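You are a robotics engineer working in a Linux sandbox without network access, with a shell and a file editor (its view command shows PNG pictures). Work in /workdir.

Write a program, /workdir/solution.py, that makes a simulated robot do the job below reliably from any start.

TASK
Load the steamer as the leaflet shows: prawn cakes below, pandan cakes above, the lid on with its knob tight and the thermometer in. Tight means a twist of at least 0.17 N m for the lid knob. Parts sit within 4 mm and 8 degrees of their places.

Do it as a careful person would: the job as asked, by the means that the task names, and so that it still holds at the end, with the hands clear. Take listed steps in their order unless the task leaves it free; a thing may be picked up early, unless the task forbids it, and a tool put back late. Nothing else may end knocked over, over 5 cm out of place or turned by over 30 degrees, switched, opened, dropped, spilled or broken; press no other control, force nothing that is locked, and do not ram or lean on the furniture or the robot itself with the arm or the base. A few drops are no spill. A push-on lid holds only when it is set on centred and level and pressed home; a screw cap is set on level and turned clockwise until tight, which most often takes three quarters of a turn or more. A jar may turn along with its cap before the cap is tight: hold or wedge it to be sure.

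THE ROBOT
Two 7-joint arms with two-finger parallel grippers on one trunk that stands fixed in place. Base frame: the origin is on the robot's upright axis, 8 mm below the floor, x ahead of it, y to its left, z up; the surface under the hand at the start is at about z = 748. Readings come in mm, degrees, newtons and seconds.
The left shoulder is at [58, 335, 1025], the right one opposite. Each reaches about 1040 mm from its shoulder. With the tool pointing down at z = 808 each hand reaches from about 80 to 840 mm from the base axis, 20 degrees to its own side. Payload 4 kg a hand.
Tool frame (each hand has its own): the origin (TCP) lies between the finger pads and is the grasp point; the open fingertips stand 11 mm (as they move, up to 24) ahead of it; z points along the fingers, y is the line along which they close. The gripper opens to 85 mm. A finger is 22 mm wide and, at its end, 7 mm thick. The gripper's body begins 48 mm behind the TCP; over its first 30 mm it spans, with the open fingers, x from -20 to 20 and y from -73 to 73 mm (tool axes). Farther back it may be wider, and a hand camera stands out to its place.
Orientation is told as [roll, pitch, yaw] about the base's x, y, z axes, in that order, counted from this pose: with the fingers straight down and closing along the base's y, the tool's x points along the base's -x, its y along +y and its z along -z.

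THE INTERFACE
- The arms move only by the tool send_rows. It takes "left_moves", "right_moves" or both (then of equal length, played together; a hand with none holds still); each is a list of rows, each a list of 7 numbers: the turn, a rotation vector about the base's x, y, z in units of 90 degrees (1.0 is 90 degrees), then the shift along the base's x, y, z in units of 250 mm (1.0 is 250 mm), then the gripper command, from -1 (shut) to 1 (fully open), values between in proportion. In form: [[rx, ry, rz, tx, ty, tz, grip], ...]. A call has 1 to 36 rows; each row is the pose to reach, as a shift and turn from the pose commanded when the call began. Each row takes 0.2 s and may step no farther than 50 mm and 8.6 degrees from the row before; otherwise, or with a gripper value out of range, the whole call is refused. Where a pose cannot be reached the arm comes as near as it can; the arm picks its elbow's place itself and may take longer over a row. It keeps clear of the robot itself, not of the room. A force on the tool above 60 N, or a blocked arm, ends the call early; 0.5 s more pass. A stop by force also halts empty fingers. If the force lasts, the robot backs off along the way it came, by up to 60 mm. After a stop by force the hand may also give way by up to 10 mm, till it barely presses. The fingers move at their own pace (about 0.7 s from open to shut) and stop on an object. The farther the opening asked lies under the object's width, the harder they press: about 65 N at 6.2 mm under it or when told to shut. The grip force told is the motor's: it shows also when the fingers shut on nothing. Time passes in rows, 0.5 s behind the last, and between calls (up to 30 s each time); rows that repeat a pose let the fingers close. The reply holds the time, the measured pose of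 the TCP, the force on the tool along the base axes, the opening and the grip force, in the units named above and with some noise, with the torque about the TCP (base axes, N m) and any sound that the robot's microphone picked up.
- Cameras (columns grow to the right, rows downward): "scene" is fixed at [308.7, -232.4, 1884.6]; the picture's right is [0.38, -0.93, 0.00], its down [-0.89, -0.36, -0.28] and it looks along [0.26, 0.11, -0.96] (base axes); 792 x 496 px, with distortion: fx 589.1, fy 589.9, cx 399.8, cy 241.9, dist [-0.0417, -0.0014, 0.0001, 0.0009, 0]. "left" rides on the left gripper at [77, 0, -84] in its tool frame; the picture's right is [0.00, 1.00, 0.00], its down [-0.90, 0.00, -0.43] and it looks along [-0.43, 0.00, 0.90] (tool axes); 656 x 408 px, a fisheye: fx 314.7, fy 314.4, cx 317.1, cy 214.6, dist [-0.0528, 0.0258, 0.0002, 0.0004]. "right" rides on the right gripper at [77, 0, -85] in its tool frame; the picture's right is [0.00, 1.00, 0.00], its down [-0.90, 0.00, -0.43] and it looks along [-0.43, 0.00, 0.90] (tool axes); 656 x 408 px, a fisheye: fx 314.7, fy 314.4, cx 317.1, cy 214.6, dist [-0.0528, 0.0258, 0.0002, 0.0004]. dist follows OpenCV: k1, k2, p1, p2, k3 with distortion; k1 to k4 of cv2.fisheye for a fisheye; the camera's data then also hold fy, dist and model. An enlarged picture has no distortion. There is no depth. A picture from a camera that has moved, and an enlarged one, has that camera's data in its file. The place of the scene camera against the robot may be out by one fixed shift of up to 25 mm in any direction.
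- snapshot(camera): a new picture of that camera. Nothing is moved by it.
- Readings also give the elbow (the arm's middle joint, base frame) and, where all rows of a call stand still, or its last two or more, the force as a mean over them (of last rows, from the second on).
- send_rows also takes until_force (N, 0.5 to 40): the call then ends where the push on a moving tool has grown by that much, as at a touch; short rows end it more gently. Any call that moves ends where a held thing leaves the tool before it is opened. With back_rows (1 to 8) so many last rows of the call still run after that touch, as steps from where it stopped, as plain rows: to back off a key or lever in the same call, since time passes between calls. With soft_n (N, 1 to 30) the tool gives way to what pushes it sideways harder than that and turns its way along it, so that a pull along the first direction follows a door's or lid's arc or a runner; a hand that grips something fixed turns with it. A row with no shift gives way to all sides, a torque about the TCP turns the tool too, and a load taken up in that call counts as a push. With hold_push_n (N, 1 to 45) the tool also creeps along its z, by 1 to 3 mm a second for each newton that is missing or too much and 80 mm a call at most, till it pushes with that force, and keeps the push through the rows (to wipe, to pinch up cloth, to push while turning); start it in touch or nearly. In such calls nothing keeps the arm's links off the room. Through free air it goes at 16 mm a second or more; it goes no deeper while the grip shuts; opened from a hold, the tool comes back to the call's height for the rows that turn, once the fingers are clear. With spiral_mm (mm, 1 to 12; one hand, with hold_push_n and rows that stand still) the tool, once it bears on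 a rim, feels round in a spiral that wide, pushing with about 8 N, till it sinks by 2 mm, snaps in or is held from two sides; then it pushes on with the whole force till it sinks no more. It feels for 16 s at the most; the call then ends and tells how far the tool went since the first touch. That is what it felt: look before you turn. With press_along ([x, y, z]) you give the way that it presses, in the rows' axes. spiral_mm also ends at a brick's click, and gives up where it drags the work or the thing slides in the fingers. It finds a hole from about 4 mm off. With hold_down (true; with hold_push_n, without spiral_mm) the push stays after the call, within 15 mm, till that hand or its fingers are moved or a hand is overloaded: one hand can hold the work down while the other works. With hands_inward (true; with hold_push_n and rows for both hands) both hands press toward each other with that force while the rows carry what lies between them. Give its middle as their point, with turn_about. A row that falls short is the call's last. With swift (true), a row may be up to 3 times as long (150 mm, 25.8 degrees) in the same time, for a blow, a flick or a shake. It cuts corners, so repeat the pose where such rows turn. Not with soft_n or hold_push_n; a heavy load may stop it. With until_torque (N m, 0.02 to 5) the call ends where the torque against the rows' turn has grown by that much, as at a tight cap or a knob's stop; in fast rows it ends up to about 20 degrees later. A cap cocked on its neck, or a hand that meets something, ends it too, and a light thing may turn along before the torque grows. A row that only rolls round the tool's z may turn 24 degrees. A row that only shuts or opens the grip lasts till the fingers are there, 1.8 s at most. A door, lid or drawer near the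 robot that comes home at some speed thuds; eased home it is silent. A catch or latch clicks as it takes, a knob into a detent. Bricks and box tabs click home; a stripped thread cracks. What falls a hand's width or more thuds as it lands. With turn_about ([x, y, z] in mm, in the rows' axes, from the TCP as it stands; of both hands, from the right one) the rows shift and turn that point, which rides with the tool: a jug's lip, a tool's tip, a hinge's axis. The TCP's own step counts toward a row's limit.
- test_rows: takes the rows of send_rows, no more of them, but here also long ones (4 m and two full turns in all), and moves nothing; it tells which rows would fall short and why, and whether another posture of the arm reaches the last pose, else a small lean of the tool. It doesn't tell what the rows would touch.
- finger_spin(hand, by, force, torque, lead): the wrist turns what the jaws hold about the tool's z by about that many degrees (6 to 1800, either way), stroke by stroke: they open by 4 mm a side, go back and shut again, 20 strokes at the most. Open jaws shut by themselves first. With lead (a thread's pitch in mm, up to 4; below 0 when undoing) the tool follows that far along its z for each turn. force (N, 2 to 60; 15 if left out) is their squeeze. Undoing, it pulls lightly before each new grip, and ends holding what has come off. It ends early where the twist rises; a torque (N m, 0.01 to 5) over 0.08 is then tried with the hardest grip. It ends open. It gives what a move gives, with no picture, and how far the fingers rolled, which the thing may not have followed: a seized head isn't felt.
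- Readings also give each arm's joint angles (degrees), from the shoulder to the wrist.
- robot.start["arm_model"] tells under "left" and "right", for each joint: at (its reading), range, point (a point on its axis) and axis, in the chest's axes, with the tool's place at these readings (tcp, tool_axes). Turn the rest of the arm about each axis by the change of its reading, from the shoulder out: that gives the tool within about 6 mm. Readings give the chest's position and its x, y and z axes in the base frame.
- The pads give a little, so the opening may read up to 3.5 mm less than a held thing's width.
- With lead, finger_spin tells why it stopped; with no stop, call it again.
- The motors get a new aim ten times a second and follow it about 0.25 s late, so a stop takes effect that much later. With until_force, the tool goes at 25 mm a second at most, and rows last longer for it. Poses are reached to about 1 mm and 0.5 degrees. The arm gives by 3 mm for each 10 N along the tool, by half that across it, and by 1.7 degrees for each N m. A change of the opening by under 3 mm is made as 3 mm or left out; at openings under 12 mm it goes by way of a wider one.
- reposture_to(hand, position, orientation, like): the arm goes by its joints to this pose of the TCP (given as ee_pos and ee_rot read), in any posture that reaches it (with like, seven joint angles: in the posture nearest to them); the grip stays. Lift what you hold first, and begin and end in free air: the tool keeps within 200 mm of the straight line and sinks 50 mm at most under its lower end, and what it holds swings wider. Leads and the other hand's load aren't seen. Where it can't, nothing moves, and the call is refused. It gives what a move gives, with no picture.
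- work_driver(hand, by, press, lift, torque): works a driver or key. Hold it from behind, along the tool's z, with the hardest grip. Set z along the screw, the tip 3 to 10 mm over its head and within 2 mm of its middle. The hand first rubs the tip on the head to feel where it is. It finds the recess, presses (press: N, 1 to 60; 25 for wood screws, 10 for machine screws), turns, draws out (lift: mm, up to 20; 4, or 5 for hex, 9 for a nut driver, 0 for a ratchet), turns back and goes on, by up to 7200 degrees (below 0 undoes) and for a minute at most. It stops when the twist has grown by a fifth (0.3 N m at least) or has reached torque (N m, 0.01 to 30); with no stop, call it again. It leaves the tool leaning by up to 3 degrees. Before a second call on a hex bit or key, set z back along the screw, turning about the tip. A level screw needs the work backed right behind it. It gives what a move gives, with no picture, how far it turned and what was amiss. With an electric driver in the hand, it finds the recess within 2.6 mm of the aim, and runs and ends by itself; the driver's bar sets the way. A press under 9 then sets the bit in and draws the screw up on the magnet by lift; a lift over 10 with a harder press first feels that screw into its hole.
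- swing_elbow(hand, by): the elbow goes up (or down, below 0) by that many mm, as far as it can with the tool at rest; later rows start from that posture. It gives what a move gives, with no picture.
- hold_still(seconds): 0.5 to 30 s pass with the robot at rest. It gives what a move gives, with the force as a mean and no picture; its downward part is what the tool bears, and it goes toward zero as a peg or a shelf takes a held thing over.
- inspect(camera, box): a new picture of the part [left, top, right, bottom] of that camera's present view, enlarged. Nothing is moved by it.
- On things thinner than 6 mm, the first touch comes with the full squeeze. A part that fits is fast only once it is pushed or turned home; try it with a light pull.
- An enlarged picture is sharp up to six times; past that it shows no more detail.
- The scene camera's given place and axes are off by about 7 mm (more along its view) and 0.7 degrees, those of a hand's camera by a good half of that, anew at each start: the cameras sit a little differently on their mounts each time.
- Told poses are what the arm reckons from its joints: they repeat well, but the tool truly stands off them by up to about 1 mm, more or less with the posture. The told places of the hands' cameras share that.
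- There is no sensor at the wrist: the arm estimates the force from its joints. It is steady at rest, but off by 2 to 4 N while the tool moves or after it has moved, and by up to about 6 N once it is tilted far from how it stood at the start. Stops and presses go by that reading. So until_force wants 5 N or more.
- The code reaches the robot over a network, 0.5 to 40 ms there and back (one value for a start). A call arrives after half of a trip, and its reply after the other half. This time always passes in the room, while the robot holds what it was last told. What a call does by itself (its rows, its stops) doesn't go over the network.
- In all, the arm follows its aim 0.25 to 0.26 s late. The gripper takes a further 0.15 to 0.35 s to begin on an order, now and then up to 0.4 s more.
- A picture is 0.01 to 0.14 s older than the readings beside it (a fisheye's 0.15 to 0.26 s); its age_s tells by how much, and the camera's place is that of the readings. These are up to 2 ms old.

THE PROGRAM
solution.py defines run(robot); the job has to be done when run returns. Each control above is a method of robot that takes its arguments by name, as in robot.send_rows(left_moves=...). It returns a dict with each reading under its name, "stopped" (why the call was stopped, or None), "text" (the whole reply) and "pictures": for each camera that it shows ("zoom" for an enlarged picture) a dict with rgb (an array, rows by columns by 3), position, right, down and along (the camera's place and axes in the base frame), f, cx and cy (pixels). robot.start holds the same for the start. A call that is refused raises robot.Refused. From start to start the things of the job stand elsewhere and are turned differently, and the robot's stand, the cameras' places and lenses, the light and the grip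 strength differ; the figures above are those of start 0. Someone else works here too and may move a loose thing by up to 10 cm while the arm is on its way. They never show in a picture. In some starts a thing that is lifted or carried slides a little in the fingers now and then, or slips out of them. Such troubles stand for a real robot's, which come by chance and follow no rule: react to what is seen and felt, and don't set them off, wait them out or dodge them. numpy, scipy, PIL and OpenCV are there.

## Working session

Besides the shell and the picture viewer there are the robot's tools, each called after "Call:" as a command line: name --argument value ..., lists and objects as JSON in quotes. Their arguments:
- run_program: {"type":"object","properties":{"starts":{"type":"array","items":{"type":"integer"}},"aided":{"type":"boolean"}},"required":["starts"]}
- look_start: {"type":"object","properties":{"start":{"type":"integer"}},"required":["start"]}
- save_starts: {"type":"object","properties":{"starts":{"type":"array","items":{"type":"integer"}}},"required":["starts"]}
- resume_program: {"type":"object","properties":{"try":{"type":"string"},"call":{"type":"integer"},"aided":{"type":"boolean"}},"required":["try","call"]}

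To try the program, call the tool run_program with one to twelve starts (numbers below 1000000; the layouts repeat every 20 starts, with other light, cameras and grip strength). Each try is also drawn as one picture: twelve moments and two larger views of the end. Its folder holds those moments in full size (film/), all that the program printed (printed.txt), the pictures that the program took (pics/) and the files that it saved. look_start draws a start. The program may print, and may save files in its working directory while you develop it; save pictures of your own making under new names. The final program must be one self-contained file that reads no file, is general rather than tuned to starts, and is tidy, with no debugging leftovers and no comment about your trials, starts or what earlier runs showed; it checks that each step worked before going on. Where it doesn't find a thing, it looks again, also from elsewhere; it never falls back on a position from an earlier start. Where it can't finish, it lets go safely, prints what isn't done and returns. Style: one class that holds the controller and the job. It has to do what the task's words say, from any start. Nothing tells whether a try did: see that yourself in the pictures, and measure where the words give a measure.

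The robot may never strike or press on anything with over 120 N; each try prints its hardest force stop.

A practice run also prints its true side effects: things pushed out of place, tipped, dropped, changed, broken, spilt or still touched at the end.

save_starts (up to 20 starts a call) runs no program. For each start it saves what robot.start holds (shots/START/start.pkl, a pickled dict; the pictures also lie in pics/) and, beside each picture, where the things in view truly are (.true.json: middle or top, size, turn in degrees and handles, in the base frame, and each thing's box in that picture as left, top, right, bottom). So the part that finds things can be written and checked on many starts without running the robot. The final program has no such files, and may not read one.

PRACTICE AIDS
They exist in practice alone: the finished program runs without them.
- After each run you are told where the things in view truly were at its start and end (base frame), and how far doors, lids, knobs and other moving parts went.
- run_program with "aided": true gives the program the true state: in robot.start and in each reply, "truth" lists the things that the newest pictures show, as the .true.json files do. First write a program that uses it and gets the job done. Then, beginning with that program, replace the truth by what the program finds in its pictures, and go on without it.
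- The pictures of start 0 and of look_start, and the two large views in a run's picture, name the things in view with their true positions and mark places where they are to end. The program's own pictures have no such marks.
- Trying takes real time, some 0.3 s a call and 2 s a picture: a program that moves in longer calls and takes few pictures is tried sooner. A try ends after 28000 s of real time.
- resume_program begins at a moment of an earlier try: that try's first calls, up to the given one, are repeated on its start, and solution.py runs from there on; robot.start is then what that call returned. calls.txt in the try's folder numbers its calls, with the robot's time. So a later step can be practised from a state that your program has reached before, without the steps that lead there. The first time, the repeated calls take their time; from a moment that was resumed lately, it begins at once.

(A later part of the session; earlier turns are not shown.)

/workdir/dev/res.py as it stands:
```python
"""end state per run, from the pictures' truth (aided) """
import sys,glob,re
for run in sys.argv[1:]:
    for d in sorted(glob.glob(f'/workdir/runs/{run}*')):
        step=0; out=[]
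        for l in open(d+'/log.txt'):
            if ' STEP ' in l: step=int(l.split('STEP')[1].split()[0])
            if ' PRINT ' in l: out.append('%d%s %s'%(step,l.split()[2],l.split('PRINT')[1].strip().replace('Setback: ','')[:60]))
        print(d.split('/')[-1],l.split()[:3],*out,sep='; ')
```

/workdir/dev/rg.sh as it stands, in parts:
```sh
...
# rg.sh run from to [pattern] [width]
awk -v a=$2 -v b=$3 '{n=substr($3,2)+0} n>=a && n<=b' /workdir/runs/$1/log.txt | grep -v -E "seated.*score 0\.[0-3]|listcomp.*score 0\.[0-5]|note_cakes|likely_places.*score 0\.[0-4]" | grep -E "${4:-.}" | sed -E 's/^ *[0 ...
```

Call:
run_program --starts '[400,401,402,403,404,405,406,407,408,409,410,411]' --aided false

```text
start 400: the program ran to its end; ended at 704 s after 409 calls; force stops 0; side effects: none; picture: runs/052_start400/film.png
truly, at the start (base frame, mm): steamer pot middle [639.0, -21.0, 786.0], turned -94.0 degrees; steamer tier middle [719.0, 184.0, 771.0], turned -94.0 degrees; prawn rice cake middle [496.0, 289.0, 761.0], turned -134.0 degrees; prawn rice cake middle [708.0, 337.0, 761.0], turned -176.0 degrees; prawn rice cake middle [522.0, 420.0, 761.0], turned -156.0 degrees; prawn rice cake middle [577.0, 265.0, 761.0], turned -107.0 degrees; prawn rice cake middle [611.0, 401.0, 761.0], turned 155.0 degrees; steamer tier middle [696.0, -263.0, 771.0], turned -105.0 degrees; pandan rice cake middle [461.0, 48.0, 761.0], turned 47.0 degrees; pandan rice cake middle [538.0, 166.0, 761.0], turned -63.0 degrees; pandan rice cake middle [459.0, 141.0, 761.0], turned 2.0 degrees; pandan rice cake middle [453.0, -232.0, 761.0], turned -107.0 degrees; pandan rice cake middle [535.0, -274.0, 761.0], turned 101.0 degrees; steamer lid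 middle [522.0, -504.0, 774.0], turned 101.0 degrees; thermometer middle [764.0, -535.0, 758.0], turned 9.0 degrees; lid knob middle [748.0, -431.0, 760.0], turned 15.0 degrees
truly, at the end (base frame, mm): steamer pot middle [639.0, -21.0, 786.0], turned -94.0 degrees; steamer tier middle [641.0, -19.0, 839.0], turned -94.0 degrees; prawn rice cake middle [588.0, -15.0, 836.0], turned -99.0 degrees; prawn rice cake middle [622.0, -69.0, 836.0], turned -5.0 degrees; steamer tier middle [643.0, -21.0, 877.0], turned -95.0 degrees; pandan rice cake middle [631.0, 31.0, 874.0], turned -115.0 degrees; pandan rice cake middle [589.0, -16.0, 874.0], turned -3.0 degrees; pandan rice cake middle [683.0, -55.0, 874.0], turned 8.0 degrees; pandan rice cake middle [687.0, 7.0, 874.0], turned 132.0 degrees; steamer lid middle [640.0, -21.0, 918.0], turned -94.0 degrees; thermometer middle [637.0, -77.0, 918.0], turned 99.0 degrees; lid knob middle [640.0, -21.0, 944.0], turned 27.0 degrees; thermometer rest middle [682.0, -483.0, 765.0], turned -94.0 degrees; slotted steel die middle [470.0, -719.0, 758.0], turned -94.0 degrees; brass die middle [459.0, -809.0, 758.0], turned -94.0 degrees
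The steamer is loaded.

start 401: the program ran to its end; ended at 711 s after 403 calls; force stops 0; side effects: none; picture: runs/052_start401/film.png
truly, at the start (base frame, mm): steamer pot middle [549.0, -92.0, 773.0], turned -89.0 degrees; steamer tier middle [674.0, 254.0, 758.0], turned 50.0 degrees; prawn rice cake middle [484.0, 353.0, 748.0], turned -116.0 degrees; prawn rice cake middle [392.0, 282.0, 748.0], turned -96.0 degrees; prawn rice cake middle [490.0, 262.0, 748.0], turned 2.0 degrees; prawn rice cake middle [392.0, 137.0, 748.0], turned -18.0 degrees; prawn rice cake middle [437.0, 47.0, 748.0], turned -89.0 degrees; steamer tier middle [625.0, -300.0, 758.0], turned -90.0 degrees; pandan rice cake middle [606.0, 52.0, 748.0], turned 8.0 degrees; pandan rice cake middle [491.0, 129.0, 748.0], turned 152.0 degrees; pandan rice cake middle [399.0, 402.0, 748.0], turned -51.0 degrees; pandan rice cake middle [463.0, -315.0, 748.0], turned 131.0 degrees; pandan rice cake middle [375.0, -288.0, 748.0], turned 145.0 degrees; steamer lid middle [468.0, -559.0, 761.0], turned 179.0 degrees; thermometer middle [647.0, -627.0, 745.0], turned -152.0 degrees; lid knob middle [741.0, -448.0, 747.0], turned -52.0 degrees
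truly, at the end (base frame, mm): steamer pot middle [549.0, -92.0, 773.0], turned -89.0 degrees; steamer tier middle [549.0, -91.0, 826.0], turned -18.0 degrees; prawn rice cake middle [534.0, -142.0, 823.0], turned -163.0 degrees; steamer tier middle [551.0, -90.0, 864.0], turned -90.0 degrees; pandan rice cake middle [595.0, -59.0, 861.0], turned -159.0 degrees; pandan rice cake middle [536.0, -39.0, 861.0], turned 80.0 degrees; pandan rice cake middle [536.0, -141.0, 861.0], turned 105.0 degrees; pandan rice cake middle [594.0, -120.0, 861.0], turned 94.0 degrees; pandan rice cake middle [498.0, -89.0, 861.0], turned 130.0 degrees; steamer lid middle [550.0, -91.0, 905.0], turned -90.0 degrees; thermometer middle [550.0, -147.0, 905.0], turned 51.0 degrees; lid knob middle [550.0, -91.0, 931.0], turned -14.0 degrees; thermometer rest middle [639.0, -514.0, 752.0], turned -90.0 degrees; slotted steel die middle [446.0, -766.0, 745.0], turned -90.0 degrees; brass die middle [441.0, -856.0, 745.0], turned -90.0 degrees; wooden cradle middle [571.0, -865.0, 743.0], turned -90.0 degrees
The steamer is loaded.

start 402: the program ran to its end; ended at 696 s after 403 calls; force stops 0; side effects: none; picture: runs/052_start402/film.png
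truly, at the start (base frame, mm): steamer pot middle [514.0, -71.0, 770.0], turned -88.0 degrees; steamer tier middle [611.0, 151.0, 755.0], turned -92.0 degrees; prawn rice cake middle [368.0, 314.0, 745.0], turned -99.0 degrees; prawn rice cake middle [459.0, 124.0, 745.0], turned 18.0 degrees; prawn rice cake middle [356.0, 230.0, 745.0], turned -112.0 degrees; prawn rice cake middle [473.0, 367.0, 745.0], turned 57.0 degrees; prawn rice cake middle [569.0, 360.0, 745.0], turned 87.0 degrees; steamer tier middle [644.0, -328.0, 755.0], turned -88.0 degrees; pandan rice cake middle [369.0, 74.0, 745.0], turned 21.0 degrees; pandan rice cake middle [453.0, 222.0, 745.0], turned -45.0 degrees; pandan rice cake middle [347.0, 391.0, 745.0], turned -62.0 degrees; pandan rice cake middle [432.0, -267.0, 745.0], turned 175.0 degrees; pandan rice cake middle [343.0, -233.0, 745.0], turned -25.0 degrees; steamer lid middle [455.0, -437.0, 758.0], turned -88.0 degrees; thermometer middle [700.0, -456.0, 749.0], turned 81.0 degrees; lid knob middle [580.0, -576.0, 744.0], turned 25.0 degrees
truly, at the end (base frame, mm): steamer pot middle [514.0, -71.0, 770.0], turned -88.0 degrees; steamer tier middle [513.0, -70.0, 823.0], turned -88.0 degrees; prawn rice cake middle [460.0, -71.0, 820.0], turned 149.0 degrees; steamer tier middle [515.0, -71.0, 861.0], turned -88.0 degrees; pandan rice cake middle [501.0, -122.0, 858.0], turned 36.0 degrees; pandan rice cake middle [497.0, -21.0, 858.0], turned -103.0 degrees; pandan rice cake middle [462.0, -73.0, 858.0], turned 13.0 degrees; pandan rice cake middle [557.0, -39.0, 858.0], turned -159.0 degrees; pandan rice cake middle [559.0, -101.0, 858.0], turned -142.0 degrees; steamer lid middle [515.0, -72.0, 902.0], turned -88.0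 degrees; thermometer middle [517.0, -127.0, 902.0], turned 32.0 degrees; lid knob middle [515.0, -72.0, 928.0], turned 111.0 degrees; thermometer rest middle [628.0, -507.0, 749.0], turned -88.0 degrees; slotted steel die middle [441.0, -764.0, 742.0], turned -88.0 degrees; brass die middle [439.0, -854.0, 742.0], turned -88.0 degrees; wooden cradle middle [569.0, -860.0, 740.0], turned -88.0 degrees
The steamer is loaded.

start 403: the program ran to its end; ended at 921 s after 502 calls; force stops 0; side effects: none; picture: runs/052_start403/film.png
truly, at the start (base frame, mm): steamer pot middle [469.0, -3.0, 775.0], turned -87.0 degrees; steamer tier middle [538.0, 226.0, 760.0], turned -90.0 degrees; prawn rice cake middle [514.0, 403.0, 750.0], turned 6.0 degrees; prawn rice cake middle [380.0, 198.0, 750.0], turned 169.0 degrees; prawn rice cake middle [376.0, 477.0, 750.0], turned -29.0 degrees; prawn rice cake middle [341.0, 374.0, 750.0], turned 132.0 degrees; prawn rice cake middle [589.0, 377.0, 750.0], turned 4.0 degrees; steamer tier middle [538.0, -240.0, 760.0], turned -92.0 degrees; pandan rice cake middle [432.0, 383.0, 750.0], turned 56.0 degrees; pandan rice cake middle [291.0, 151.0, 750.0], turned 0.0 degrees; pandan rice cake middle [357.0, 279.0, 750.0], turned -161.0 degrees; pandan rice cake middle [336.0, -176.0, 750.0], turned 165.0 degrees; pandan rice cake middle [389.0, -251.0, 750.0], turned 0.0 degrees; steamer lid middle [380.0, -391.0, 763.0], turned -92.0 degrees; thermometer middle [414.0, -578.0, 747.0], turned 125.0 degrees; lid knob middle [713.0, -335.0, 749.0], turned -74.0 degrees
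truly, at the end (base frame, mm): steamer pot middle [469.0, -3.0, 775.0], turned -87.0 degrees; steamer tier middle [469.0, -3.0, 828.0], turned -87.0 degrees; prawn rice cake middle [415.0, -5.0, 825.0], turned 7.0 degrees; steamer tier middle [469.0, -4.0, 866.0], turned -87.0 degrees; pandan rice cake middle [415.0, -5.0, 863.0], turned 46.0 degrees; pandan rice cake middle [513.0, -32.0, 863.0], turned 3.0 degrees; pandan rice cake middle [450.0, 46.0, 863.0], turned 142.0 degrees; pandan rice cake middle [511.0, 30.0, 863.0], turned 179.0 degrees; pandan rice cake middle [455.0, -55.0, 863.0], turned 16.0 degrees; steamer lid middle [469.0, -1.0, 907.0], turned -87.0 degrees; thermometer middle [471.0, -57.0, 907.0], turned 105.0 degrees; lid knob middle [469.0, -1.0, 933.0], turned -13.0 degrees; thermometer rest middle [541.0, -455.0, 754.0], turned -92.0 degrees; slotted steel die middle [336.0, -697.0, 747.0], turned -92.0 degrees
Setback: the upper tier is not where it was
Setback: the lid slipped out of the right hand
Setback: the lid slipped out of the right hand
The steamer is loaded.

start 404: the program ran to its end; ended at 730 s after 426 calls; force stops 0; side effects: none; picture: runs/052_start404/film.png
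truly, at the start (base frame, mm): steamer pot middle [565.0, -29.0, 774.0], turned -85.0 degrees; steamer tier middle [619.0, 203.0, 759.0], turned -89.0 degrees; prawn rice cake middle [545.0, 348.0, 749.0], turned 143.0 degrees; prawn rice cake middle [389.0, 277.0, 749.0], turned 83.0 degrees; prawn rice cake middle [431.0, 384.0, 749.0], turned 76.0 degrees; prawn rice cake middle [462.0, 304.0, 749.0], turned -83.0 degrees; prawn rice cake middle [662.0, 376.0, 749.0], turned 111.0 degrees; steamer tier middle [626.0, -254.0, 759.0], turned -87.0 degrees; pandan rice cake middle [392.0, 143.0, 749.0], turned -56.0 degrees; pandan rice cake middle [379.0, 11.0, 749.0], turned 103.0 degrees; pandan rice cake middle [460.0, 223.0, 749.0], turned -88.0 degrees; pandan rice cake middle [384.0, -138.0, 749.0], turned 106.0 degrees; pandan rice cake middle [405.0, -233.0, 749.0], turned -103.0 degrees; steamer lid middle [485.0, -501.0, 762.0], turned 176.0 degrees; thermometer middle [493.0, -249.0, 753.0], turned -29.0 degrees; lid knob middle [643.0, -396.0, 748.0], turned -69.0 degrees
truly, at the end (base frame, mm): steamer pot middle [565.0, -29.0, 774.0], turned -85.0 degrees; steamer tier middle [565.0, -29.0, 827.0], turned -85.0 degrees; prawn rice cake middle [612.0, -55.0, 825.0], turned 113.0 degrees; steamer tier middle [565.0, -27.0, 865.0], turned -88.0 degrees; pandan rice cake middle [548.0, 22.0, 863.0], turned -88.0 degrees; pandan rice cake middle [609.0, -58.0, 863.0], turned 70.0 degrees; pandan rice cake middle [512.0, -28.0, 863.0], turned -74.0 degrees; pandan rice cake middle [608.0, 6.0, 863.0], turned 108.0 degrees; pandan rice cake middle [552.0, -77.0, 863.0], turned -41.0 degrees; steamer lid middle [566.0, -26.0, 906.0], turned -86.0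 degrees; thermometer middle [569.0, -82.0, 906.0], turned 87.0 degrees; lid knob middle [566.0, -26.0, 932.0], turned 0.0 degrees; thermometer rest middle [644.0, -465.0, 758.0], turned -89.0 degrees; slotted steel die middle [455.0, -719.0, 746.0], turned -89.0 degrees; brass die middle [452.0, -809.0, 746.0], turned -89.0 degrees; wooden cradle middle [582.0, -817.0, 745.0], turned -89.0 degrees
Setback: the lower tier is not where it was
The steamer is loaded.

start 405: the program ran to its end; ended at 729 s after 422 calls; force stops 0; side effects: none; picture: runs/052_start405/film.png
truly, at the start (base frame, mm): steamer pot middle [575.0, 46.0, 775.0], turned -88.0 degrees; steamer tier middle [714.0, 267.0, 760.0], turned -86.0 degrees; prawn rice cake middle [411.0, 470.0, 750.0], turned -32.0 degrees; prawn rice cake middle [514.0, 413.0, 750.0], turned -75.0 degrees; prawn rice cake middle [616.0, 522.0, 750.0], turned 107.0 degrees; prawn rice cake middle [551.0, 326.0, 750.0], turned -121.0 degrees; prawn rice cake middle [588.0, 427.0, 750.0], turned -98.0 degrees; steamer tier middle [697.0, -199.0, 760.0], turned -83.0 degrees; pandan rice cake middle [543.0, 209.0, 750.0], turned 38.0 degrees; pandan rice cake middle [525.0, 511.0, 750.0], turned -62.0 degrees; pandan rice cake middle [448.0, 314.0, 750.0], turned 26.0 degrees; pandan rice cake middle [395.0, -107.0, 750.0], turned -111.0 degrees; pandan rice cake middle [517.0, -121.0, 750.0], turned -130.0 degrees; steamer lid middle [520.0, -346.0, 763.0], turned -86.0 degrees; thermometer middle [454.0, -212.0, 747.0], turned -26.0 degrees; lid knob middle [894.0, -292.0, 748.0], turned 56.0 degrees
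truly, at the end (base frame, mm): steamer pot middle [575.0, 46.0, 775.0], turned -88.0 degrees; steamer tier middle [576.0, 45.0, 828.0], turned -88.0 degrees; prawn rice cake middle [558.0, 94.0, 825.0], turned 168.0 degrees; steamer tier middle [575.0, 43.0, 866.0], turned -89.0 degrees; pandan rice cake middle [619.0, 13.0, 863.0], turned 28.0 degrees; pandan rice cake middle [557.0, 93.0, 863.0], turned -85.0 degrees; pandan rice cake middle [521.0, 41.0, 863.0], turned 31.0 degrees; pandan rice cake middle [618.0, 76.0, 863.0], turned -98.0 degrees; pandan rice cake middle [559.0, -7.0, 863.0], turned -81.0 degrees; steamer lid middle [576.0, 45.0, 907.0], turned -88.0 degrees; thermometer middle [578.0, -11.0, 907.0], turned 129.0 degrees; lid knob middle [576.0, 45.0, 932.0], turned 83.0 degrees; thermometer rest middle [690.0, -391.0, 754.0], turned -88.0 degrees; slotted steel die middle [503.0, -647.0, 747.0], turned -88.0 degrees; brass die middle [501.0, -737.0, 747.0], turned -88.0 degrees
Setback: the lid slipped out of the right hand
The steamer is loaded.

start 406: the program ran to its end; ended at 809 s after 450 calls; force stops 0; side effects: none; picture: runs/052_start406/film.png
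truly, at the start (base frame, mm): steamer pot middle [515.0, 9.0, 783.0], turned -90.0 degrees; steamer tier middle [621.0, 226.0, 768.0], turned -88.0 degrees; prawn rice cake middle [374.0, 446.0, 758.0], turned -43.0 degrees; prawn rice cake middle [383.0, 305.0, 758.0], turned 136.0 degrees; prawn rice cake middle [464.0, 408.0, 758.0], turned -153.0 degrees; prawn rice cake middle [479.0, 329.0, 758.0], turned -1.0 degrees; prawn rice cake middle [586.0, 381.0, 758.0], turned 133.0 degrees; steamer tier middle [561.0, -233.0, 768.0], turned -90.0 degrees; pandan rice cake middle [570.0, 466.0, 758.0], turned 149.0 degrees; pandan rice cake middle [359.0, 170.0, 758.0], turned -104.0 degrees; pandan rice cake middle [467.0, 198.0, 758.0], turned -17.0 degrees; pandan rice cake middle [692.0, 55.0, 758.0], turned 103.0 degrees; pandan rice cake middle [391.0, -259.0, 758.0], turned 69.0 degrees; steamer lid middle [436.0, -511.0, 771.0], turned -167.0 degrees; thermometer middle [706.0, -369.0, 766.0], turned -65.0 degrees; lid knob middle [392.0, -187.0, 757.0], turned 75.0 degrees
truly, at the end (base frame, mm): steamer pot middle [515.0, 9.0, 783.0], turned -90.0 degrees; steamer tier middle [514.0, 10.0, 836.0], turned -90.0 degrees; prawn rice cake middle [461.0, 11.0, 833.0], turned -1.0 degrees; steamer tier middle [514.0, 9.0, 874.0], turned -91.0 degrees; pandan rice cake middle [498.0, 60.0, 871.0], turned 137.0 degrees; pandan rice cake middle [460.0, 10.0, 871.0], turned -93.0 degrees; pandan rice cake middle [557.0, -22.0, 871.0], turned -47.0 degrees; pandan rice cake middle [557.0, 40.0, 871.0], turned 79.0 degrees; pandan rice cake middle [497.0, -41.0, 871.0], turned 93.0 degrees; steamer lid middle [513.0, 8.0, 915.0], turned -92.0 degrees; thermometer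 middle [512.0, -49.0, 915.0], turned 99.0 degrees; lid knob middle [513.0, 8.0, 941.0], turned 119.0 degrees; thermometer rest middle [612.0, -431.0, 762.0], turned -90.0 degrees; slotted steel die middle [416.0, -680.0, 755.0], turned -90.0 degrees; wooden cradle middle [540.0, -781.0, 753.0], turned -90.0 degrees; brass die middle [410.0, -770.0, 755.0], turned -90.0 degrees
Setback: the fingers did not close on the pandan cake 9
The steamer is loaded.

start 407: the program ran to its end; ended at 777 s after 453 calls; force stops 0; side effects: none; picture: runs/052_start407/film.png
truly, at the start (base frame, mm): steamer pot middle [551.0, -3.0, 782.0], turned -94.0 degrees; steamer tier middle [703.0, 250.0, 767.0], turned -104.0 degrees; prawn rice cake middle [451.0, 358.0, 757.0], turned -83.0 degrees; prawn rice cake middle [464.0, 465.0, 757.0], turned 136.0 degrees; prawn rice cake middle [548.0, 364.0, 757.0], turned -103.0 degrees; prawn rice cake middle [560.0, 436.0, 757.0], turned -107.0 degrees; prawn rice cake middle [768.0, 409.0, 757.0], turned 23.0 degrees; steamer tier middle [666.0, -235.0, 767.0], turned -96.0 degrees; pandan rice cake middle [440.0, 251.0, 757.0], turned -170.0 degrees; pandan rice cake middle [486.0, 147.0, 757.0], turned 63.0 degrees; pandan rice cake middle [519.0, 274.0, 757.0], turned 101.0 degrees; pandan rice cake middle [471.0, -148.0, 757.0], turned -152.0 degrees; pandan rice cake middle [495.0, -251.0, 757.0], turned -178.0 degrees; steamer lid middle [473.0, -402.0, 770.0], turned -97.0 degrees; thermometer middle [678.0, -415.0, 765.0], turned 143.0 degrees; lid knob middle [808.0, -356.0, 756.0], turned 64.0 degrees
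truly, at the end (base frame, mm): steamer pot middle [551.0, -3.0, 782.0], turned -94.0 degrees; steamer tier middle [551.0, -4.0, 835.0], turned -94.0 degrees; prawn rice cake middle [591.0, -38.0, 832.0], turned -123.0 degrees; steamer tier middle [550.0, -5.0, 873.0], turned -94.0 degrees; pandan rice cake middle [537.0, 47.0, 870.0], turned 126.0 degrees; pandan rice cake middle [591.0, -39.0, 870.0], turned 35.0 degrees; pandan rice cake middle [497.0, 0.0, 870.0], turned 109.0 degrees; pandan rice cake middle [595.0, 23.0, 870.0], turned -133.0 degrees; pandan rice cake middle [531.0, -54.0, 870.0], turned 155.0 degrees; steamer lid middle [550.0, -4.0, 914.0], turned -94.0 degrees; thermometer middle [546.0, -60.0, 914.0], turned 45.0 degrees; lid knob middle [550.0, -4.0, 940.0], turned 95.0 degrees; thermometer rest middle [649.0, -455.0, 761.0], turned -95.0 degrees; slotted steel die middle [440.0, -690.0, 754.0], turned -94.0 degrees; brass die middle [429.0, -779.0, 754.0], turned -94.0 degrees
Setback: the lower tier is not where it was
The steamer is loaded.

start 408: the program ran to its end; ended at 690 s after 400 calls; force stops 0; side effects: none; picture: runs/052_start408/film.png
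truly, at the start (base frame, mm): steamer pot middle [526.0, -107.0, 778.0], turned -92.0 degrees; steamer tier middle [650.0, 151.0, 763.0], turned -107.0 degrees; prawn rice cake middle [409.0, 288.0, 753.0], turned -92.0 degrees; prawn rice cake middle [389.0, 50.0, 753.0], turned 114.0 degrees; prawn rice cake middle [469.0, 217.0, 753.0], turned -80.0 degrees; prawn rice cake middle [551.0, 364.0, 753.0], turned 41.0 degrees; prawn rice cake middle [385.0, 219.0, 753.0], turned 22.0 degrees; steamer tier middle [605.0, -335.0, 763.0], turned -92.0 degrees; pandan rice cake middle [470.0, 58.0, 753.0], turned -103.0 degrees; pandan rice cake middle [398.0, 360.0, 753.0], turned 63.0 degrees; pandan rice cake middle [485.0, 128.0, 753.0], turned -104.0 degrees; pandan rice cake middle [346.0, -148.0, 753.0], turned 22.0 degrees; pandan rice cake middle [461.0, -279.0, 753.0], turned -27.0 degrees; steamer lid middle [455.0, -579.0, 766.0], turned -103.0 degrees; thermometer middle [627.0, -486.0, 756.0], turned -45.0 degrees; lid knob middle [372.0, -373.0, 752.0], turned -36.0 degrees
truly, at the end (base frame, mm): steamer pot middle [526.0, -107.0, 778.0], turned -92.0 degrees; steamer tier middle [526.0, -106.0, 831.0], turned -164.0 degrees; prawn rice cake middle [508.0, -157.0, 828.0], turned -107.0 degrees; steamer tier middle [526.0, -107.0, 869.0], turned -93.0 degrees; pandan rice cake middle [473.0, -105.0, 866.0], turned -82.0 degrees; pandan rice cake middle [506.0, -157.0, 866.0], turned -168.0 degrees; pandan rice cake middle [512.0, -57.0, 866.0], turned -119.0 degrees; pandan rice cake middle [570.0, -77.0, 866.0], turned -28.0 degrees; pandan rice cake middle [567.0, -140.0, 866.0], turned -77.0 degrees; steamer lid middle [525.0, -107.0, 910.0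], turned -94.0 degrees; thermometer middle [521.0, -163.0, 910.0], turned 106.0 degrees; lid knob middle [525.0, -107.0, 936.0], turned -1.0 degrees; thermometer rest middle [607.0, -552.0, 757.0], turned -93.0 degrees; slotted steel die middle [404.0, -793.0, 750.0], turned -92.0 degrees; wooden cradle middle [525.0, -898.0, 748.0], turned -92.0 degrees
The steamer is loaded.

start 409: the program ran to its end; ended at 693 s after 395 calls; force stops 0; side effects: none; picture: runs/052_start409/film.png
truly, at the start (base frame, mm): steamer pot middle [606.0, -67.0, 777.0], turned -85.0 degrees; steamer tier middle [644.0, 190.0, 762.0], turned -85.0 degrees; prawn rice cake middle [456.0, 391.0, 752.0], turned -133.0 degrees; prawn rice cake middle [433.0, 246.0, 752.0], turned -37.0 degrees; prawn rice cake middle [384.0, 350.0, 752.0], turned -178.0 degrees; prawn rice cake middle [628.0, 433.0, 752.0], turned 94.0 degrees; prawn rice cake middle [536.0, 321.0, 752.0], turned 90.0 degrees; steamer tier middle [692.0, -309.0, 762.0], turned -86.0 degrees; pandan rice cake middle [447.0, 170.0, 752.0], turned -75.0 degrees; pandan rice cake middle [442.0, 93.0, 752.0], turned 105.0 degrees; pandan rice cake middle [645.0, 353.0, 752.0], turned 107.0 degrees; pandan rice cake middle [451.0, -305.0, 752.0], turned 89.0 degrees; pandan rice cake middle [547.0, -276.0, 752.0], turned -176.0 degrees; steamer lid middle [520.0, -466.0, 765.0], turned -84.0 degrees; thermometer middle [861.0, -413.0, 749.0], turned 65.0 degrees; lid knob middle [779.0, -549.0, 751.0], turned 17.0 degrees
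truly, at the end (base frame, mm): steamer pot middle [606.0, -67.0, 777.0], turned -85.0 degrees; steamer tier middle [606.0, -67.0, 830.0], turned -85.0 degrees; steamer tier middle [606.0, -68.0, 868.0], turned -85.0 degrees; pandan rice cake middle [554.0, -72.0, 865.0], turned -47.0 degrees; pandan rice cake middle [585.0, -20.0, 865.0], turned 73.0 degrees; pandan rice cake middle [652.0, -96.0, 865.0], turned 39.0 degrees; pandan rice cake middle [594.0, -119.0, 865.0], turned 165.0 degrees; pandan rice cake middle [647.0, -32.0, 865.0], turned -151.0 degrees; steamer lid middle [606.0, -68.0, 909.0], turned -87.0 degrees; thermometer middle [609.0, -125.0, 909.0], turned 121.0 degrees; lid knob middle [606.0, -68.0, 935.0], turned 50.0 degrees; thermometer rest middle [704.0, -485.0, 756.0], turned -86.0 degrees; slotted steel die middle [527.0, -749.0, 749.0], turned -86.0 degrees; brass die middle [529.0, -839.0, 749.0], turned -86.0 degrees
The steamer is loaded.

start 410: the program ran to its end; ended at 737 s after 415 calls; force stops 0; side effects: none; picture: runs/052_start410/film.png
truly, at the start (base frame, mm): steamer pot middle [433.0, 2.0, 768.0], turned 96.0 degrees; steamer tier middle [581.0, 265.0, 753.0], turned -86.0 degrees; prawn rice cake middle [389.0, 381.0, 743.0], turned -162.0 degrees; prawn rice cake middle [326.0, 296.0, 743.0], turned -107.0 degrees; prawn rice cake middle [379.0, 149.0, 743.0], turned -82.0 degrees; prawn rice cake middle [436.0, 313.0, 743.0], turned -79.0 degrees; prawn rice cake middle [316.0, 447.0, 743.0], turned -1.0 degrees; steamer tier middle [592.0, -206.0, 753.0], turned -80.0 degrees; pandan rice cake middle [476.0, 461.0, 743.0], turned 110.0 degrees; pandan rice cake middle [324.0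, 215.0, 743.0], turned 73.0 degrees; pandan rice cake middle [409.0, 223.0, 743.0], turned -84.0 degrees; pandan rice cake middle [366.0, -152.0, 743.0], turned 156.0 degrees; pandan rice cake middle [431.0, -258.0, 743.0], turned -33.0 degrees; steamer lid middle [463.0, -508.0, 756.0], turned 180.0 degrees; thermometer middle [771.0, -336.0, 747.0], turned -37.0 degrees; lid knob middle [715.0, -496.0, 742.0], turned -126.0 degrees
truly, at the end (base frame, mm): steamer pot middle [433.0, 2.0, 768.0], turned 96.0 degrees; steamer tier middle [432.0, 1.0, 821.0], turned -84.0 degrees; prawn rice cake middle [411.0, 49.0, 818.0], turned 120.0 degrees; steamer tier middle [431.0, 2.0, 859.0], turned -84.0 degrees; pandan rice cake middle [378.0, -4.0, 856.0], turned 176.0 degrees; pandan rice cake middle [477.0, -24.0, 856.0], turned 80.0 degrees; pandan rice cake middle [410.0, 50.0, 856.0], turned -54.0 degrees; pandan rice cake middle [420.0, -50.0, 856.0], turned -78.0 degrees; pandan rice cake middle [469.0, 38.0, 856.0], turned -3.0 degrees; steamer lid middle [432.0, 2.0, 900.0], turned -85.0 degrees; thermometer middle [437.0, -54.0, 900.0], turned 75.0 degrees; lid knob middle [432.0, 2.0, 926.0], turned -69.0 degrees; thermometer rest middle [623.0, -428.0, 747.0], turned -85.0 degrees; slotted steel die middle [452.0, -696.0, 740.0], turned -85.0 degrees; wooden cradle middle [586.0, -783.0, 738.0], turned -85.0 degrees; brass die middle [456.0, -786.0, 740.0], turned -85.0 degrees
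The steamer is loaded.

start 411: the program ran to its end; ended at 722 s after 409 calls; force stops 0; side effects: none; picture: runs/052_start411/film.png
truly, at the start (base frame, mm): steamer pot middle [498.0, 5.0, 780.0], turned -92.0 degrees; steamer tier middle [597.0, 260.0, 765.0], turned -93.0 degrees; prawn rice cake middle [446.0, 255.0, 755.0], turned -145.0 degrees; prawn rice cake middle [676.0, 423.0, 755.0], turned -2.0 degrees; prawn rice cake middle [424.0, 452.0, 755.0], turned -135.0 degrees; prawn rice cake middle [346.0, 196.0, 755.0], turned -95.0 degrees; prawn rice cake middle [328.0, 471.0, 755.0], turned -32.0 degrees; steamer tier middle [591.0, -220.0, 765.0], turned -85.0 degrees; pandan rice cake middle [400.0, 360.0, 755.0], turned 51.0 degrees; pandan rice cake middle [423.0, 166.0, 755.0], turned 124.0 degrees; pandan rice cake middle [542.0, 456.0, 755.0], turned -12.0 degrees; pandan rice cake middle [352.0, -154.0, 755.0], turned -96.0 degrees; pandan rice cake middle [410.0, -282.0, 755.0], turned -165.0 degrees; steamer lid middle [409.0, -453.0, 768.0], turned 10.0 degrees; thermometer middle [772.0, -314.0, 758.0], turned -9.0 degrees; lid knob middle [566.0, -490.0, 753.0], turned -61.0 degrees
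truly, at the end (base frame, mm): steamer pot middle [498.0, 5.0, 780.0], turned -92.0 degrees; steamer tier middle [499.0, 5.0, 833.0], turned -92.0 degrees; prawn rice cake middle [484.0, 56.0, 830.0], turned -16.0 degrees; steamer tier middle [501.0, 4.0, 871.0], turned -93.0 degrees; pandan rice cake middle [448.0, 7.0, 868.0], turned 50.0 degrees; pandan rice cake middle [543.0, -29.0, 868.0], turned 98.0 degrees; pandan rice cake middle [487.0, 55.0, 868.0], turned -26.0 degrees; pandan rice cake middle [483.0, -45.0, 868.0], turned -63.0 degrees; pandan rice cake middle [545.0, 33.0, 868.0], turned -144.0 degrees; steamer lid middle [500.0, 4.0, 912.0], turned -93.0 degrees; thermometer middle [498.0, -53.0, 912.0], turned 78.0 degrees; lid knob middle [500.0, 4.0, 937.0], turned 55.0 degrees; thermometer rest middle [587.0, -425.0, 759.0], turned -90.0 degrees; slotted steel die middle [391.0, -674.0, 752.0], turned -90.0 degrees; wooden cradle middle [516.0, -775.0, 750.0], turned -90.0 degrees; brass die middle [386.0, -764.0, 752.0], turned -90.0 degrees
The steamer is loaded.
```

```bash
cd /workdir; python3 dev/res.py 052; for r in 403 405; do grep -B7 "PRINT.*lid slipped" runs/052_start$r/log.txt | grep -v "PIC\|TRACE" | sed -E 's/^ *[0-9]+ +//; s/ +/ /g; s/\[ /[/g' | cut -c1-200; echo; done; grep -B6 "PRINT.*did not close" runs/052_start406/log.txt | sed -E 's/^ *[0-9]+ +//; s/ +/ /g; s/\[ /[/g' | cut -c1-170
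```

```text
052_start400; ['1040', '704', '#409']; 12#409 The steamer is loaded.
052_start401; ['864', '711', '#403']; 12#403 The steamer is loaded.
052_start402; ['1083', '696', '#403']; 12#403 The steamer is loaded.
052_start403; ['1233', '921', '#502']; 5#154 the upper tier is not where it was; 7#269 the lid slipped out of the right hand; 7#288 the lid slipped out of the right hand; 12#502 The steamer is loaded.
052_start404; ['1077', '730', '#426']; 3#54 the lower tier is not where it was; 12#426 The steamer is loaded.
052_start405; ['1019', '729', '#422']; 7#243 the lid slipped out of the right hand; 12#422 The steamer is loaded.
052_start406; ['992', '809', '#450']; 6#190 the fingers did not close on the pandan cake 9; 12#450 The steamer is loaded.
052_start407; ['939', '777', '#453']; 3#54 the lower tier is not where it was; 12#453 The steamer is loaded.
052_start408; ['901', '690', '#400']; 12#400 The steamer is loaded.
052_start409; ['834', '693', '#395']; 12#395 The steamer is loaded.
052_start410; ['892', '737', '#415']; 12#415 The steamer is loaded.
052_start411; ['1021', '722', '#409']; 12#409 The steamer is loaded.
478 #264 fit grasp steamer lid [378.7 -388.8 737.8] yaw -94.7 tilt 0.0 score 0.84
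480 #265 r move<grasp [378.2 -388.7 816.3] h12 l0 e [-0.5 0.1 0.3] 0.2 F [1.6 -0.3 1. ] M0.12 o 45.2 0.0 j [-17 26 -9 127 8 28 14] 
481 #266 r move<grasp [378.4 -389.1 785.8] h12 l0 e [-0.3 -0.3 -0.2] 0.2 F [1.2 0.1 0.5] M0.05 o 45.2 0.1 j [-16 31 -7 128 10 22 13] 
483 #267 r move<set_opening [378.4 -389.1 785.9] h12 l0 e [-0.3 -0.3 -0.1] 0.2 F [1.5 -0.1 2. ] M0.05 o 21.2 72.6 j [-16 30 -7 128 10 22 13] 
484 #268 r move<grasp [378.5 -388.9 810.1] h12 l0 e [-0.2 -0.1 0.1] 0.2 F [1.2 0.7 -1.6] M-0.02 o 21.2 73.0 j [-18 27 -10 127 10 27 12] 
486 #269 r travel<carry [408.7 -259.7 868.7] h15 l1 e [-58.5 -255.6 -87.2] 5.1 F [-0.4 0. 0.4] M-0.01 o 0.0 55.7 j [1 22 -14 118 8 42 -5] stopped in row 7 (right hand): the held thing left the tool; t
486 #269 PRINT Setback: the lid slipped out of the right hand
--
511 #283 fit grasp steamer lid [399.8 -309.8 737.8] yaw -88.1 tilt 0.0 score 0.84
512 #284 r move<grasp [399.8 -310.1 816. ] h-24 l0 e [0. -0.3 0. ] 0.1 F [2.1 0.3 1.1] M0.10 o 45.2 0.1 j [-6 27 -11 124 10 29 -38] 
514 #285 r move<grasp [399.6 -309.7 786.4] h-24 l0 e [-0.2 0.1 0.4] 0.1 F [2.8 0.2 1.4] M0.02 o 45.2 0.0 j [-4 32 -9 126 12 23 -39] 
515 #286 r move<set_opening [399.4 -309.7 786.4] h-24 l0 e [-0.4 0.1 0.4] 0.1 F [2.6 0.4 1.4] M0.01 o 22.0 72.2 j [-4 32 -9 126 12 23 -39] 
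516 #287 r move<grasp [400.1 -309.2 810.7] h-24 l0 e [0.3 0.6 0.7] 0.2 F [2.4 0.4 -2.6] M0.01 o 22.0 72.3 j [-5 28 -11 124 10 28 -38] 
517 #288 r travel<carry [410. -264.9 846.5] h-24 l0 e [-57.2 -260.8 -109.9] 1.2 F [0. -1.5 1.3] M0.01 o 0.0 59.0 j [0 25 -14 120 10 37 -45] stopped in row 3 (right hand): the held thing left the tool;
517 #288 PRINT Setback: the lid slipped out of the right hand

413 #238 fit grasp steamer lid [520. -345.7 737.4] yaw -86.3 tilt 0.0 score 0.80
414 #239 r move<grasp [519.8 -345.7 814.7] h24 l0 e [-0.2 0. -0.9] 0.5 F [-0.1 -1.3 -0.9] M0.19 o 45.2 0.1 j [-1 37 2 102 -1 41 26] 
416 #240 r move<grasp [519.7 -345.8 785. ] h24 l0 e [-0.3 -0.1 -0.6] 0.4 F [-2.2 -2.4 -2.4] M0.14 o 45.2 0.0 j [-1 40 1 103 -1 37 26] 
418 #241 r move<set_opening [519.8 -345.9 785.5] h24 l0 e [-0.2 -0.2 -0.1] 0.4 F [-2.4 -2.3 -1.3] M0.12 o 21.6 71.4 j [-1 40 1 103 -1 37 26] 
419 #242 r move<grasp [519.3 -345.9 809.3] h24 l0 e [-0.7 -0.2 -0.3] 0.4 F [-1.7 -1.1 -6.1] M-0.21 o 21.6 72.0 j [-1 37 1 102 -1 40 26] 
420 #243 r travel<carry [528.6 -286.3 845.4] h24 l1 e [-46.9 -331.4 -110.1] 2.2 F [-1. -0.3 -3.6] M-0.03 o 0.0 57.3 j [7 35 2 98 0 47 19] stopped in row 4 (right hand): the held thing left the tool; t
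420 #243 PRINT Setback: the lid slipped out of the right hand

330 #186 PIC 60 left grasp
330 #186 fit grasp cake [467.8 197.7 745.1] yaw -0.2 tilt 0.0 score 0.92
331 #187 l move<grasp [467.8 198.5 810.2] h-24 l0 e [0. 0.8 -0.5] 0.1 F [1.7 -1.3 2.2] M0.20 o 62.1 0.1 j [14 35 -5 108 5 37 2] 
333 #188 l move<grasp [467.5 197.7 780.4] h-24 l0 e [-0.3 0. -0.3] 0.2 F [0.6 0.1 0.9] M0.21 o 62.1 0.0 j [14 38 -5 110 5 32 1] 
334 #189 l move<set_opening [467.5 197.7 780.3] h-24 l0 e [-0.3 0. -0.4] 0.2 F [0.6 0.1 0.7] M0.21 o 44.7 0.1 j [14 38 -5 110 5 32 1] 
335 #190 l move<set_opening [467.6 197.7 780.4] h-24 l0 e [-0.2 0. -0.3] 0.2 F [0.4 0.1 0.8] M0.21 o 62.1 0.0 j [14 38 -5 110 5 32 1] 
335 #190 PRINT Setback: the fingers did not close on the pandan cake 9
```

```bash
cd /workdir && grep -E "STEP|locate look_closely steamer|steady_top" runs/052_start400/log.txt | sed -E 's/^ *[0-9]+ +[0-9]+ //; s/ +/ /g; s/\[ /[/g; s/steamer //; s/tilt.*//' | cut -c1-100 | tr '\n' ';'; echo; for r in runs/052*; do echo $(basename $r) $(grep GIVE $r/log.txt | grep -E "turn_by_feel" | tail -5 | sed -E 's/.*GIVE//; s/ +/ /g; s/\[ /[/g; s/ \]/]/g') straight=$(grep -c "close_on\|straighten_lid" $r/log.txt); done
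```

```text
#0 STEP 0 view_tier;#6 locate look_closely tier [720.8 185. 745.6] yaw 49.7 ;#14 STEP 1 view_tier;#19 locate look_closely tier [696.9 -261.6 743.5] yaw 38.5 ;#27 STEP 2 survey;#31 locate look_closely pot [640.3 -21. 747.9] yaw 85.9 ;#46 STEP 3 stack;#48 locate look_closely pot [639.4 -21. 747.9] yaw 86.1 ;#50 locate look_closely tier [718.8 183.2 747.5] yaw 49.7 ;#64 locate look_closely tier [639.6 -19.6 815.3] yaw 50.0 ;#64 STEP 4 fill;#73 fit steady_top tier [640. -19.7 815.9] yaw 50.0 ;#78 fit steady_top tier [639.1 -19.9 815.9] yaw 50.0 ;#87 fit steady_top tier [639.3 -19.7 815.9] yaw 50.0 ;#92 fit steady_top tier [639.1 -20.2 815.9] yaw 50.0 ;#101 fit steady_top tier [638.9 -20. 815.9] yaw 50.0 ;#106 fit steady_top tier [638.7 -19.9 815.9] yaw 50.0 ;#115 fit steady_top tier [638.8 -20.2 815.9] yaw 50.0 ;#120 fit steady_top tier [639.1 -19.6 815.9] yaw 50.0 ;#131 fit steady_top tier [639.4 -20.3 815.9] yaw 50.0 ;#136 fit steady_top tier [639.3 -20.2 815.9] yaw 50.0 ;#136 STEP 5 stack;#139 locate look_closely tier [640.8 -19.7 816.2] yaw 49.8 ;#141 locate look_closely tier [696.7 -263.3 747.9] yaw 38.6 ;#155 locate look_closely tier [639.5 -21.1 854.1] yaw 50.0 ;#155 STEP 6 fill;#164 fit steady_top tier [639.5 -21.2 853.9] yaw 50.0 ;#169 fit steady_top tier [640.1 -20.8 853.9] yaw 50.0 ;#178 fit steady_top tier [639.7 -20.9 853.9] yaw 50.0 ;#183 fit steady_top tier [639.9 -20.9 853.9] yaw 50.0 ;#193 fit steady_top tier [638.9 -21.5 853.9] yaw 50.0 ;#198 fit steady_top tier [638.8 -21.2 853.9] yaw 50.0 ;#207 fit steady_top tier [639.1 -21.4 853.9] yaw 50.0 ;#212 fit steady_top tier [639.2 -21.6 853.9] yaw 50.0 ;#222 fit steady_top tier [640. -20.7 853.9] yaw 50.0 ;#227 fit steady_top tier [640.4 -21.6 853.9] yaw 50.0 ;#227 STEP 7 stack;#229 locate look_closely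 tier [639.9 -20.8 854.4] yaw 50.1 ;#235 locate look_closely lid [522.7 -504.9 747.7] yaw 101.3 ;#249 locate look_closely lid [640.5 -21.1 892. ] yaw -93.6 ;#249 STEP 8 set_knob;#269 fit steady_top lid [640.3 -21.2 891.9] yaw -93.6 ;#275 STEP 9 tighten;#279 locate look_closely lid [640. -21.3 892.1] yaw -93.4 ;#364 STEP 10 straighten_lid;#369 locate look_closely lid [643.6 -19.9 892. ] yaw -97.5 ;#379 locate look_closely lid [640.8 -21.1 891.8] yaw -93.7 ;#379 STEP 11 insert_gauge;#406 STEP 12 stand_back;
052_start400 [-1. 0.5] -2.7 S1457 [-1.4 0.6] -3.5 S1460 [-1.9 1.] -4.3 S1463 [-2.6 1.6] -5.1 S1466 [0. 0.] -0.2 S1468 straight=6
052_start401 [-0.4 0.1] -5.5 S1436 [-0.4 0.5] -6.4 S1440 [-2.3 1.3] -8.7 S1443 [-2.9 1.4] -10.7 S1447 [-0.4 0.3] -5.6 S1448 straight=6
052_start402 [-1.3 0.2] -2.5 S1455 [-1.2 -0.2] -2.7 S1458 [-2.5 0.4] -4.1 S1461 [-2.7 0.6] -4.4 S1463 [-0.5 -0.3] -1.1 S1465 straight=6
052_start403 [-1.1 -0.5] -3.4 S1438 [-1.4 -0.5] -4.1 S1440 [-2.3 -0.3] -5.2 S1443 [-3.1 -0.1] -6.7 S1446 [-0.9 -0.6] -3.2 S1447 straight=6
052_start404 [-1. 0.3] -4.6 S1439 [-2.5 0.9] -5.6 S1443 [-2. 0.5] -5.6 S1446 [-2.9 0.9] -7.1 S1448 [-0.2 0.4] -3.8 S1450 straight=6
052_start405 [-1.2 0.4] -3.4 S1434 [-1.3 0.5] -3.6 S1437 [-1.3 0.6] -3.6 S1439 [-2.7 1.5] -4.7 S1442 [-0.9 0.5] -2.2 S1444 straight=6
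052_start406 [-1.8 0.6] -2.3 S1440 [-1.9 0.5] -2.7 S1442 [-2.2 0.5] -3.3 S1444 [-3.1 0.9] -4.0 S1446 [-0.7 0.3] -0.4 S1447 straight=3
052_start407 [-1.4 0.6] -3.9 S1437 [-1.5 0.6] -4.1 S1440 [-1.9 0.8] -2.8 S1442 [-3. 1.6] -4.2 S1445 [-0.7 0.8] -2.4 S1447 straight=1
052_start408 [-0.4 0.2] -2.0 S1435 [-0.3 -0.] -2.2 S1438 [-1.1 0.6] -3.3 S1442 [-2.7 2.] -5.9 S1446 [-0.6 0.3] -2.5 S1448 straight=1
052_start409 [-1.4 0.9] -7.0 S1437 [-1.5 1.] -7.0 S1439 [-1.9 1.1] -8.2 S1442 [-3.4 1.8] -11.0 S1444 [-0.1 0.5] -5.2 S1446 straight=1
052_start410 [-1.6 0.9] -2.6 S1437 [-1.5 0.6] -2.8 S1440 [-1.5 0.5] -2.8 S1442 [-2.7 0.9] -4.8 S1445 [-0. 0.9] -0.8 S1447 straight=1
052_start411 [-1.1 0.] -3.8 S1440 [-1.4 0.7] -3.9 S1443 [-2.5 0.5] -5.4 S1446 [-3.6 1.2] -7.5 S1448 [-0.2 0.1] -3.1 S1449 straight=1
```

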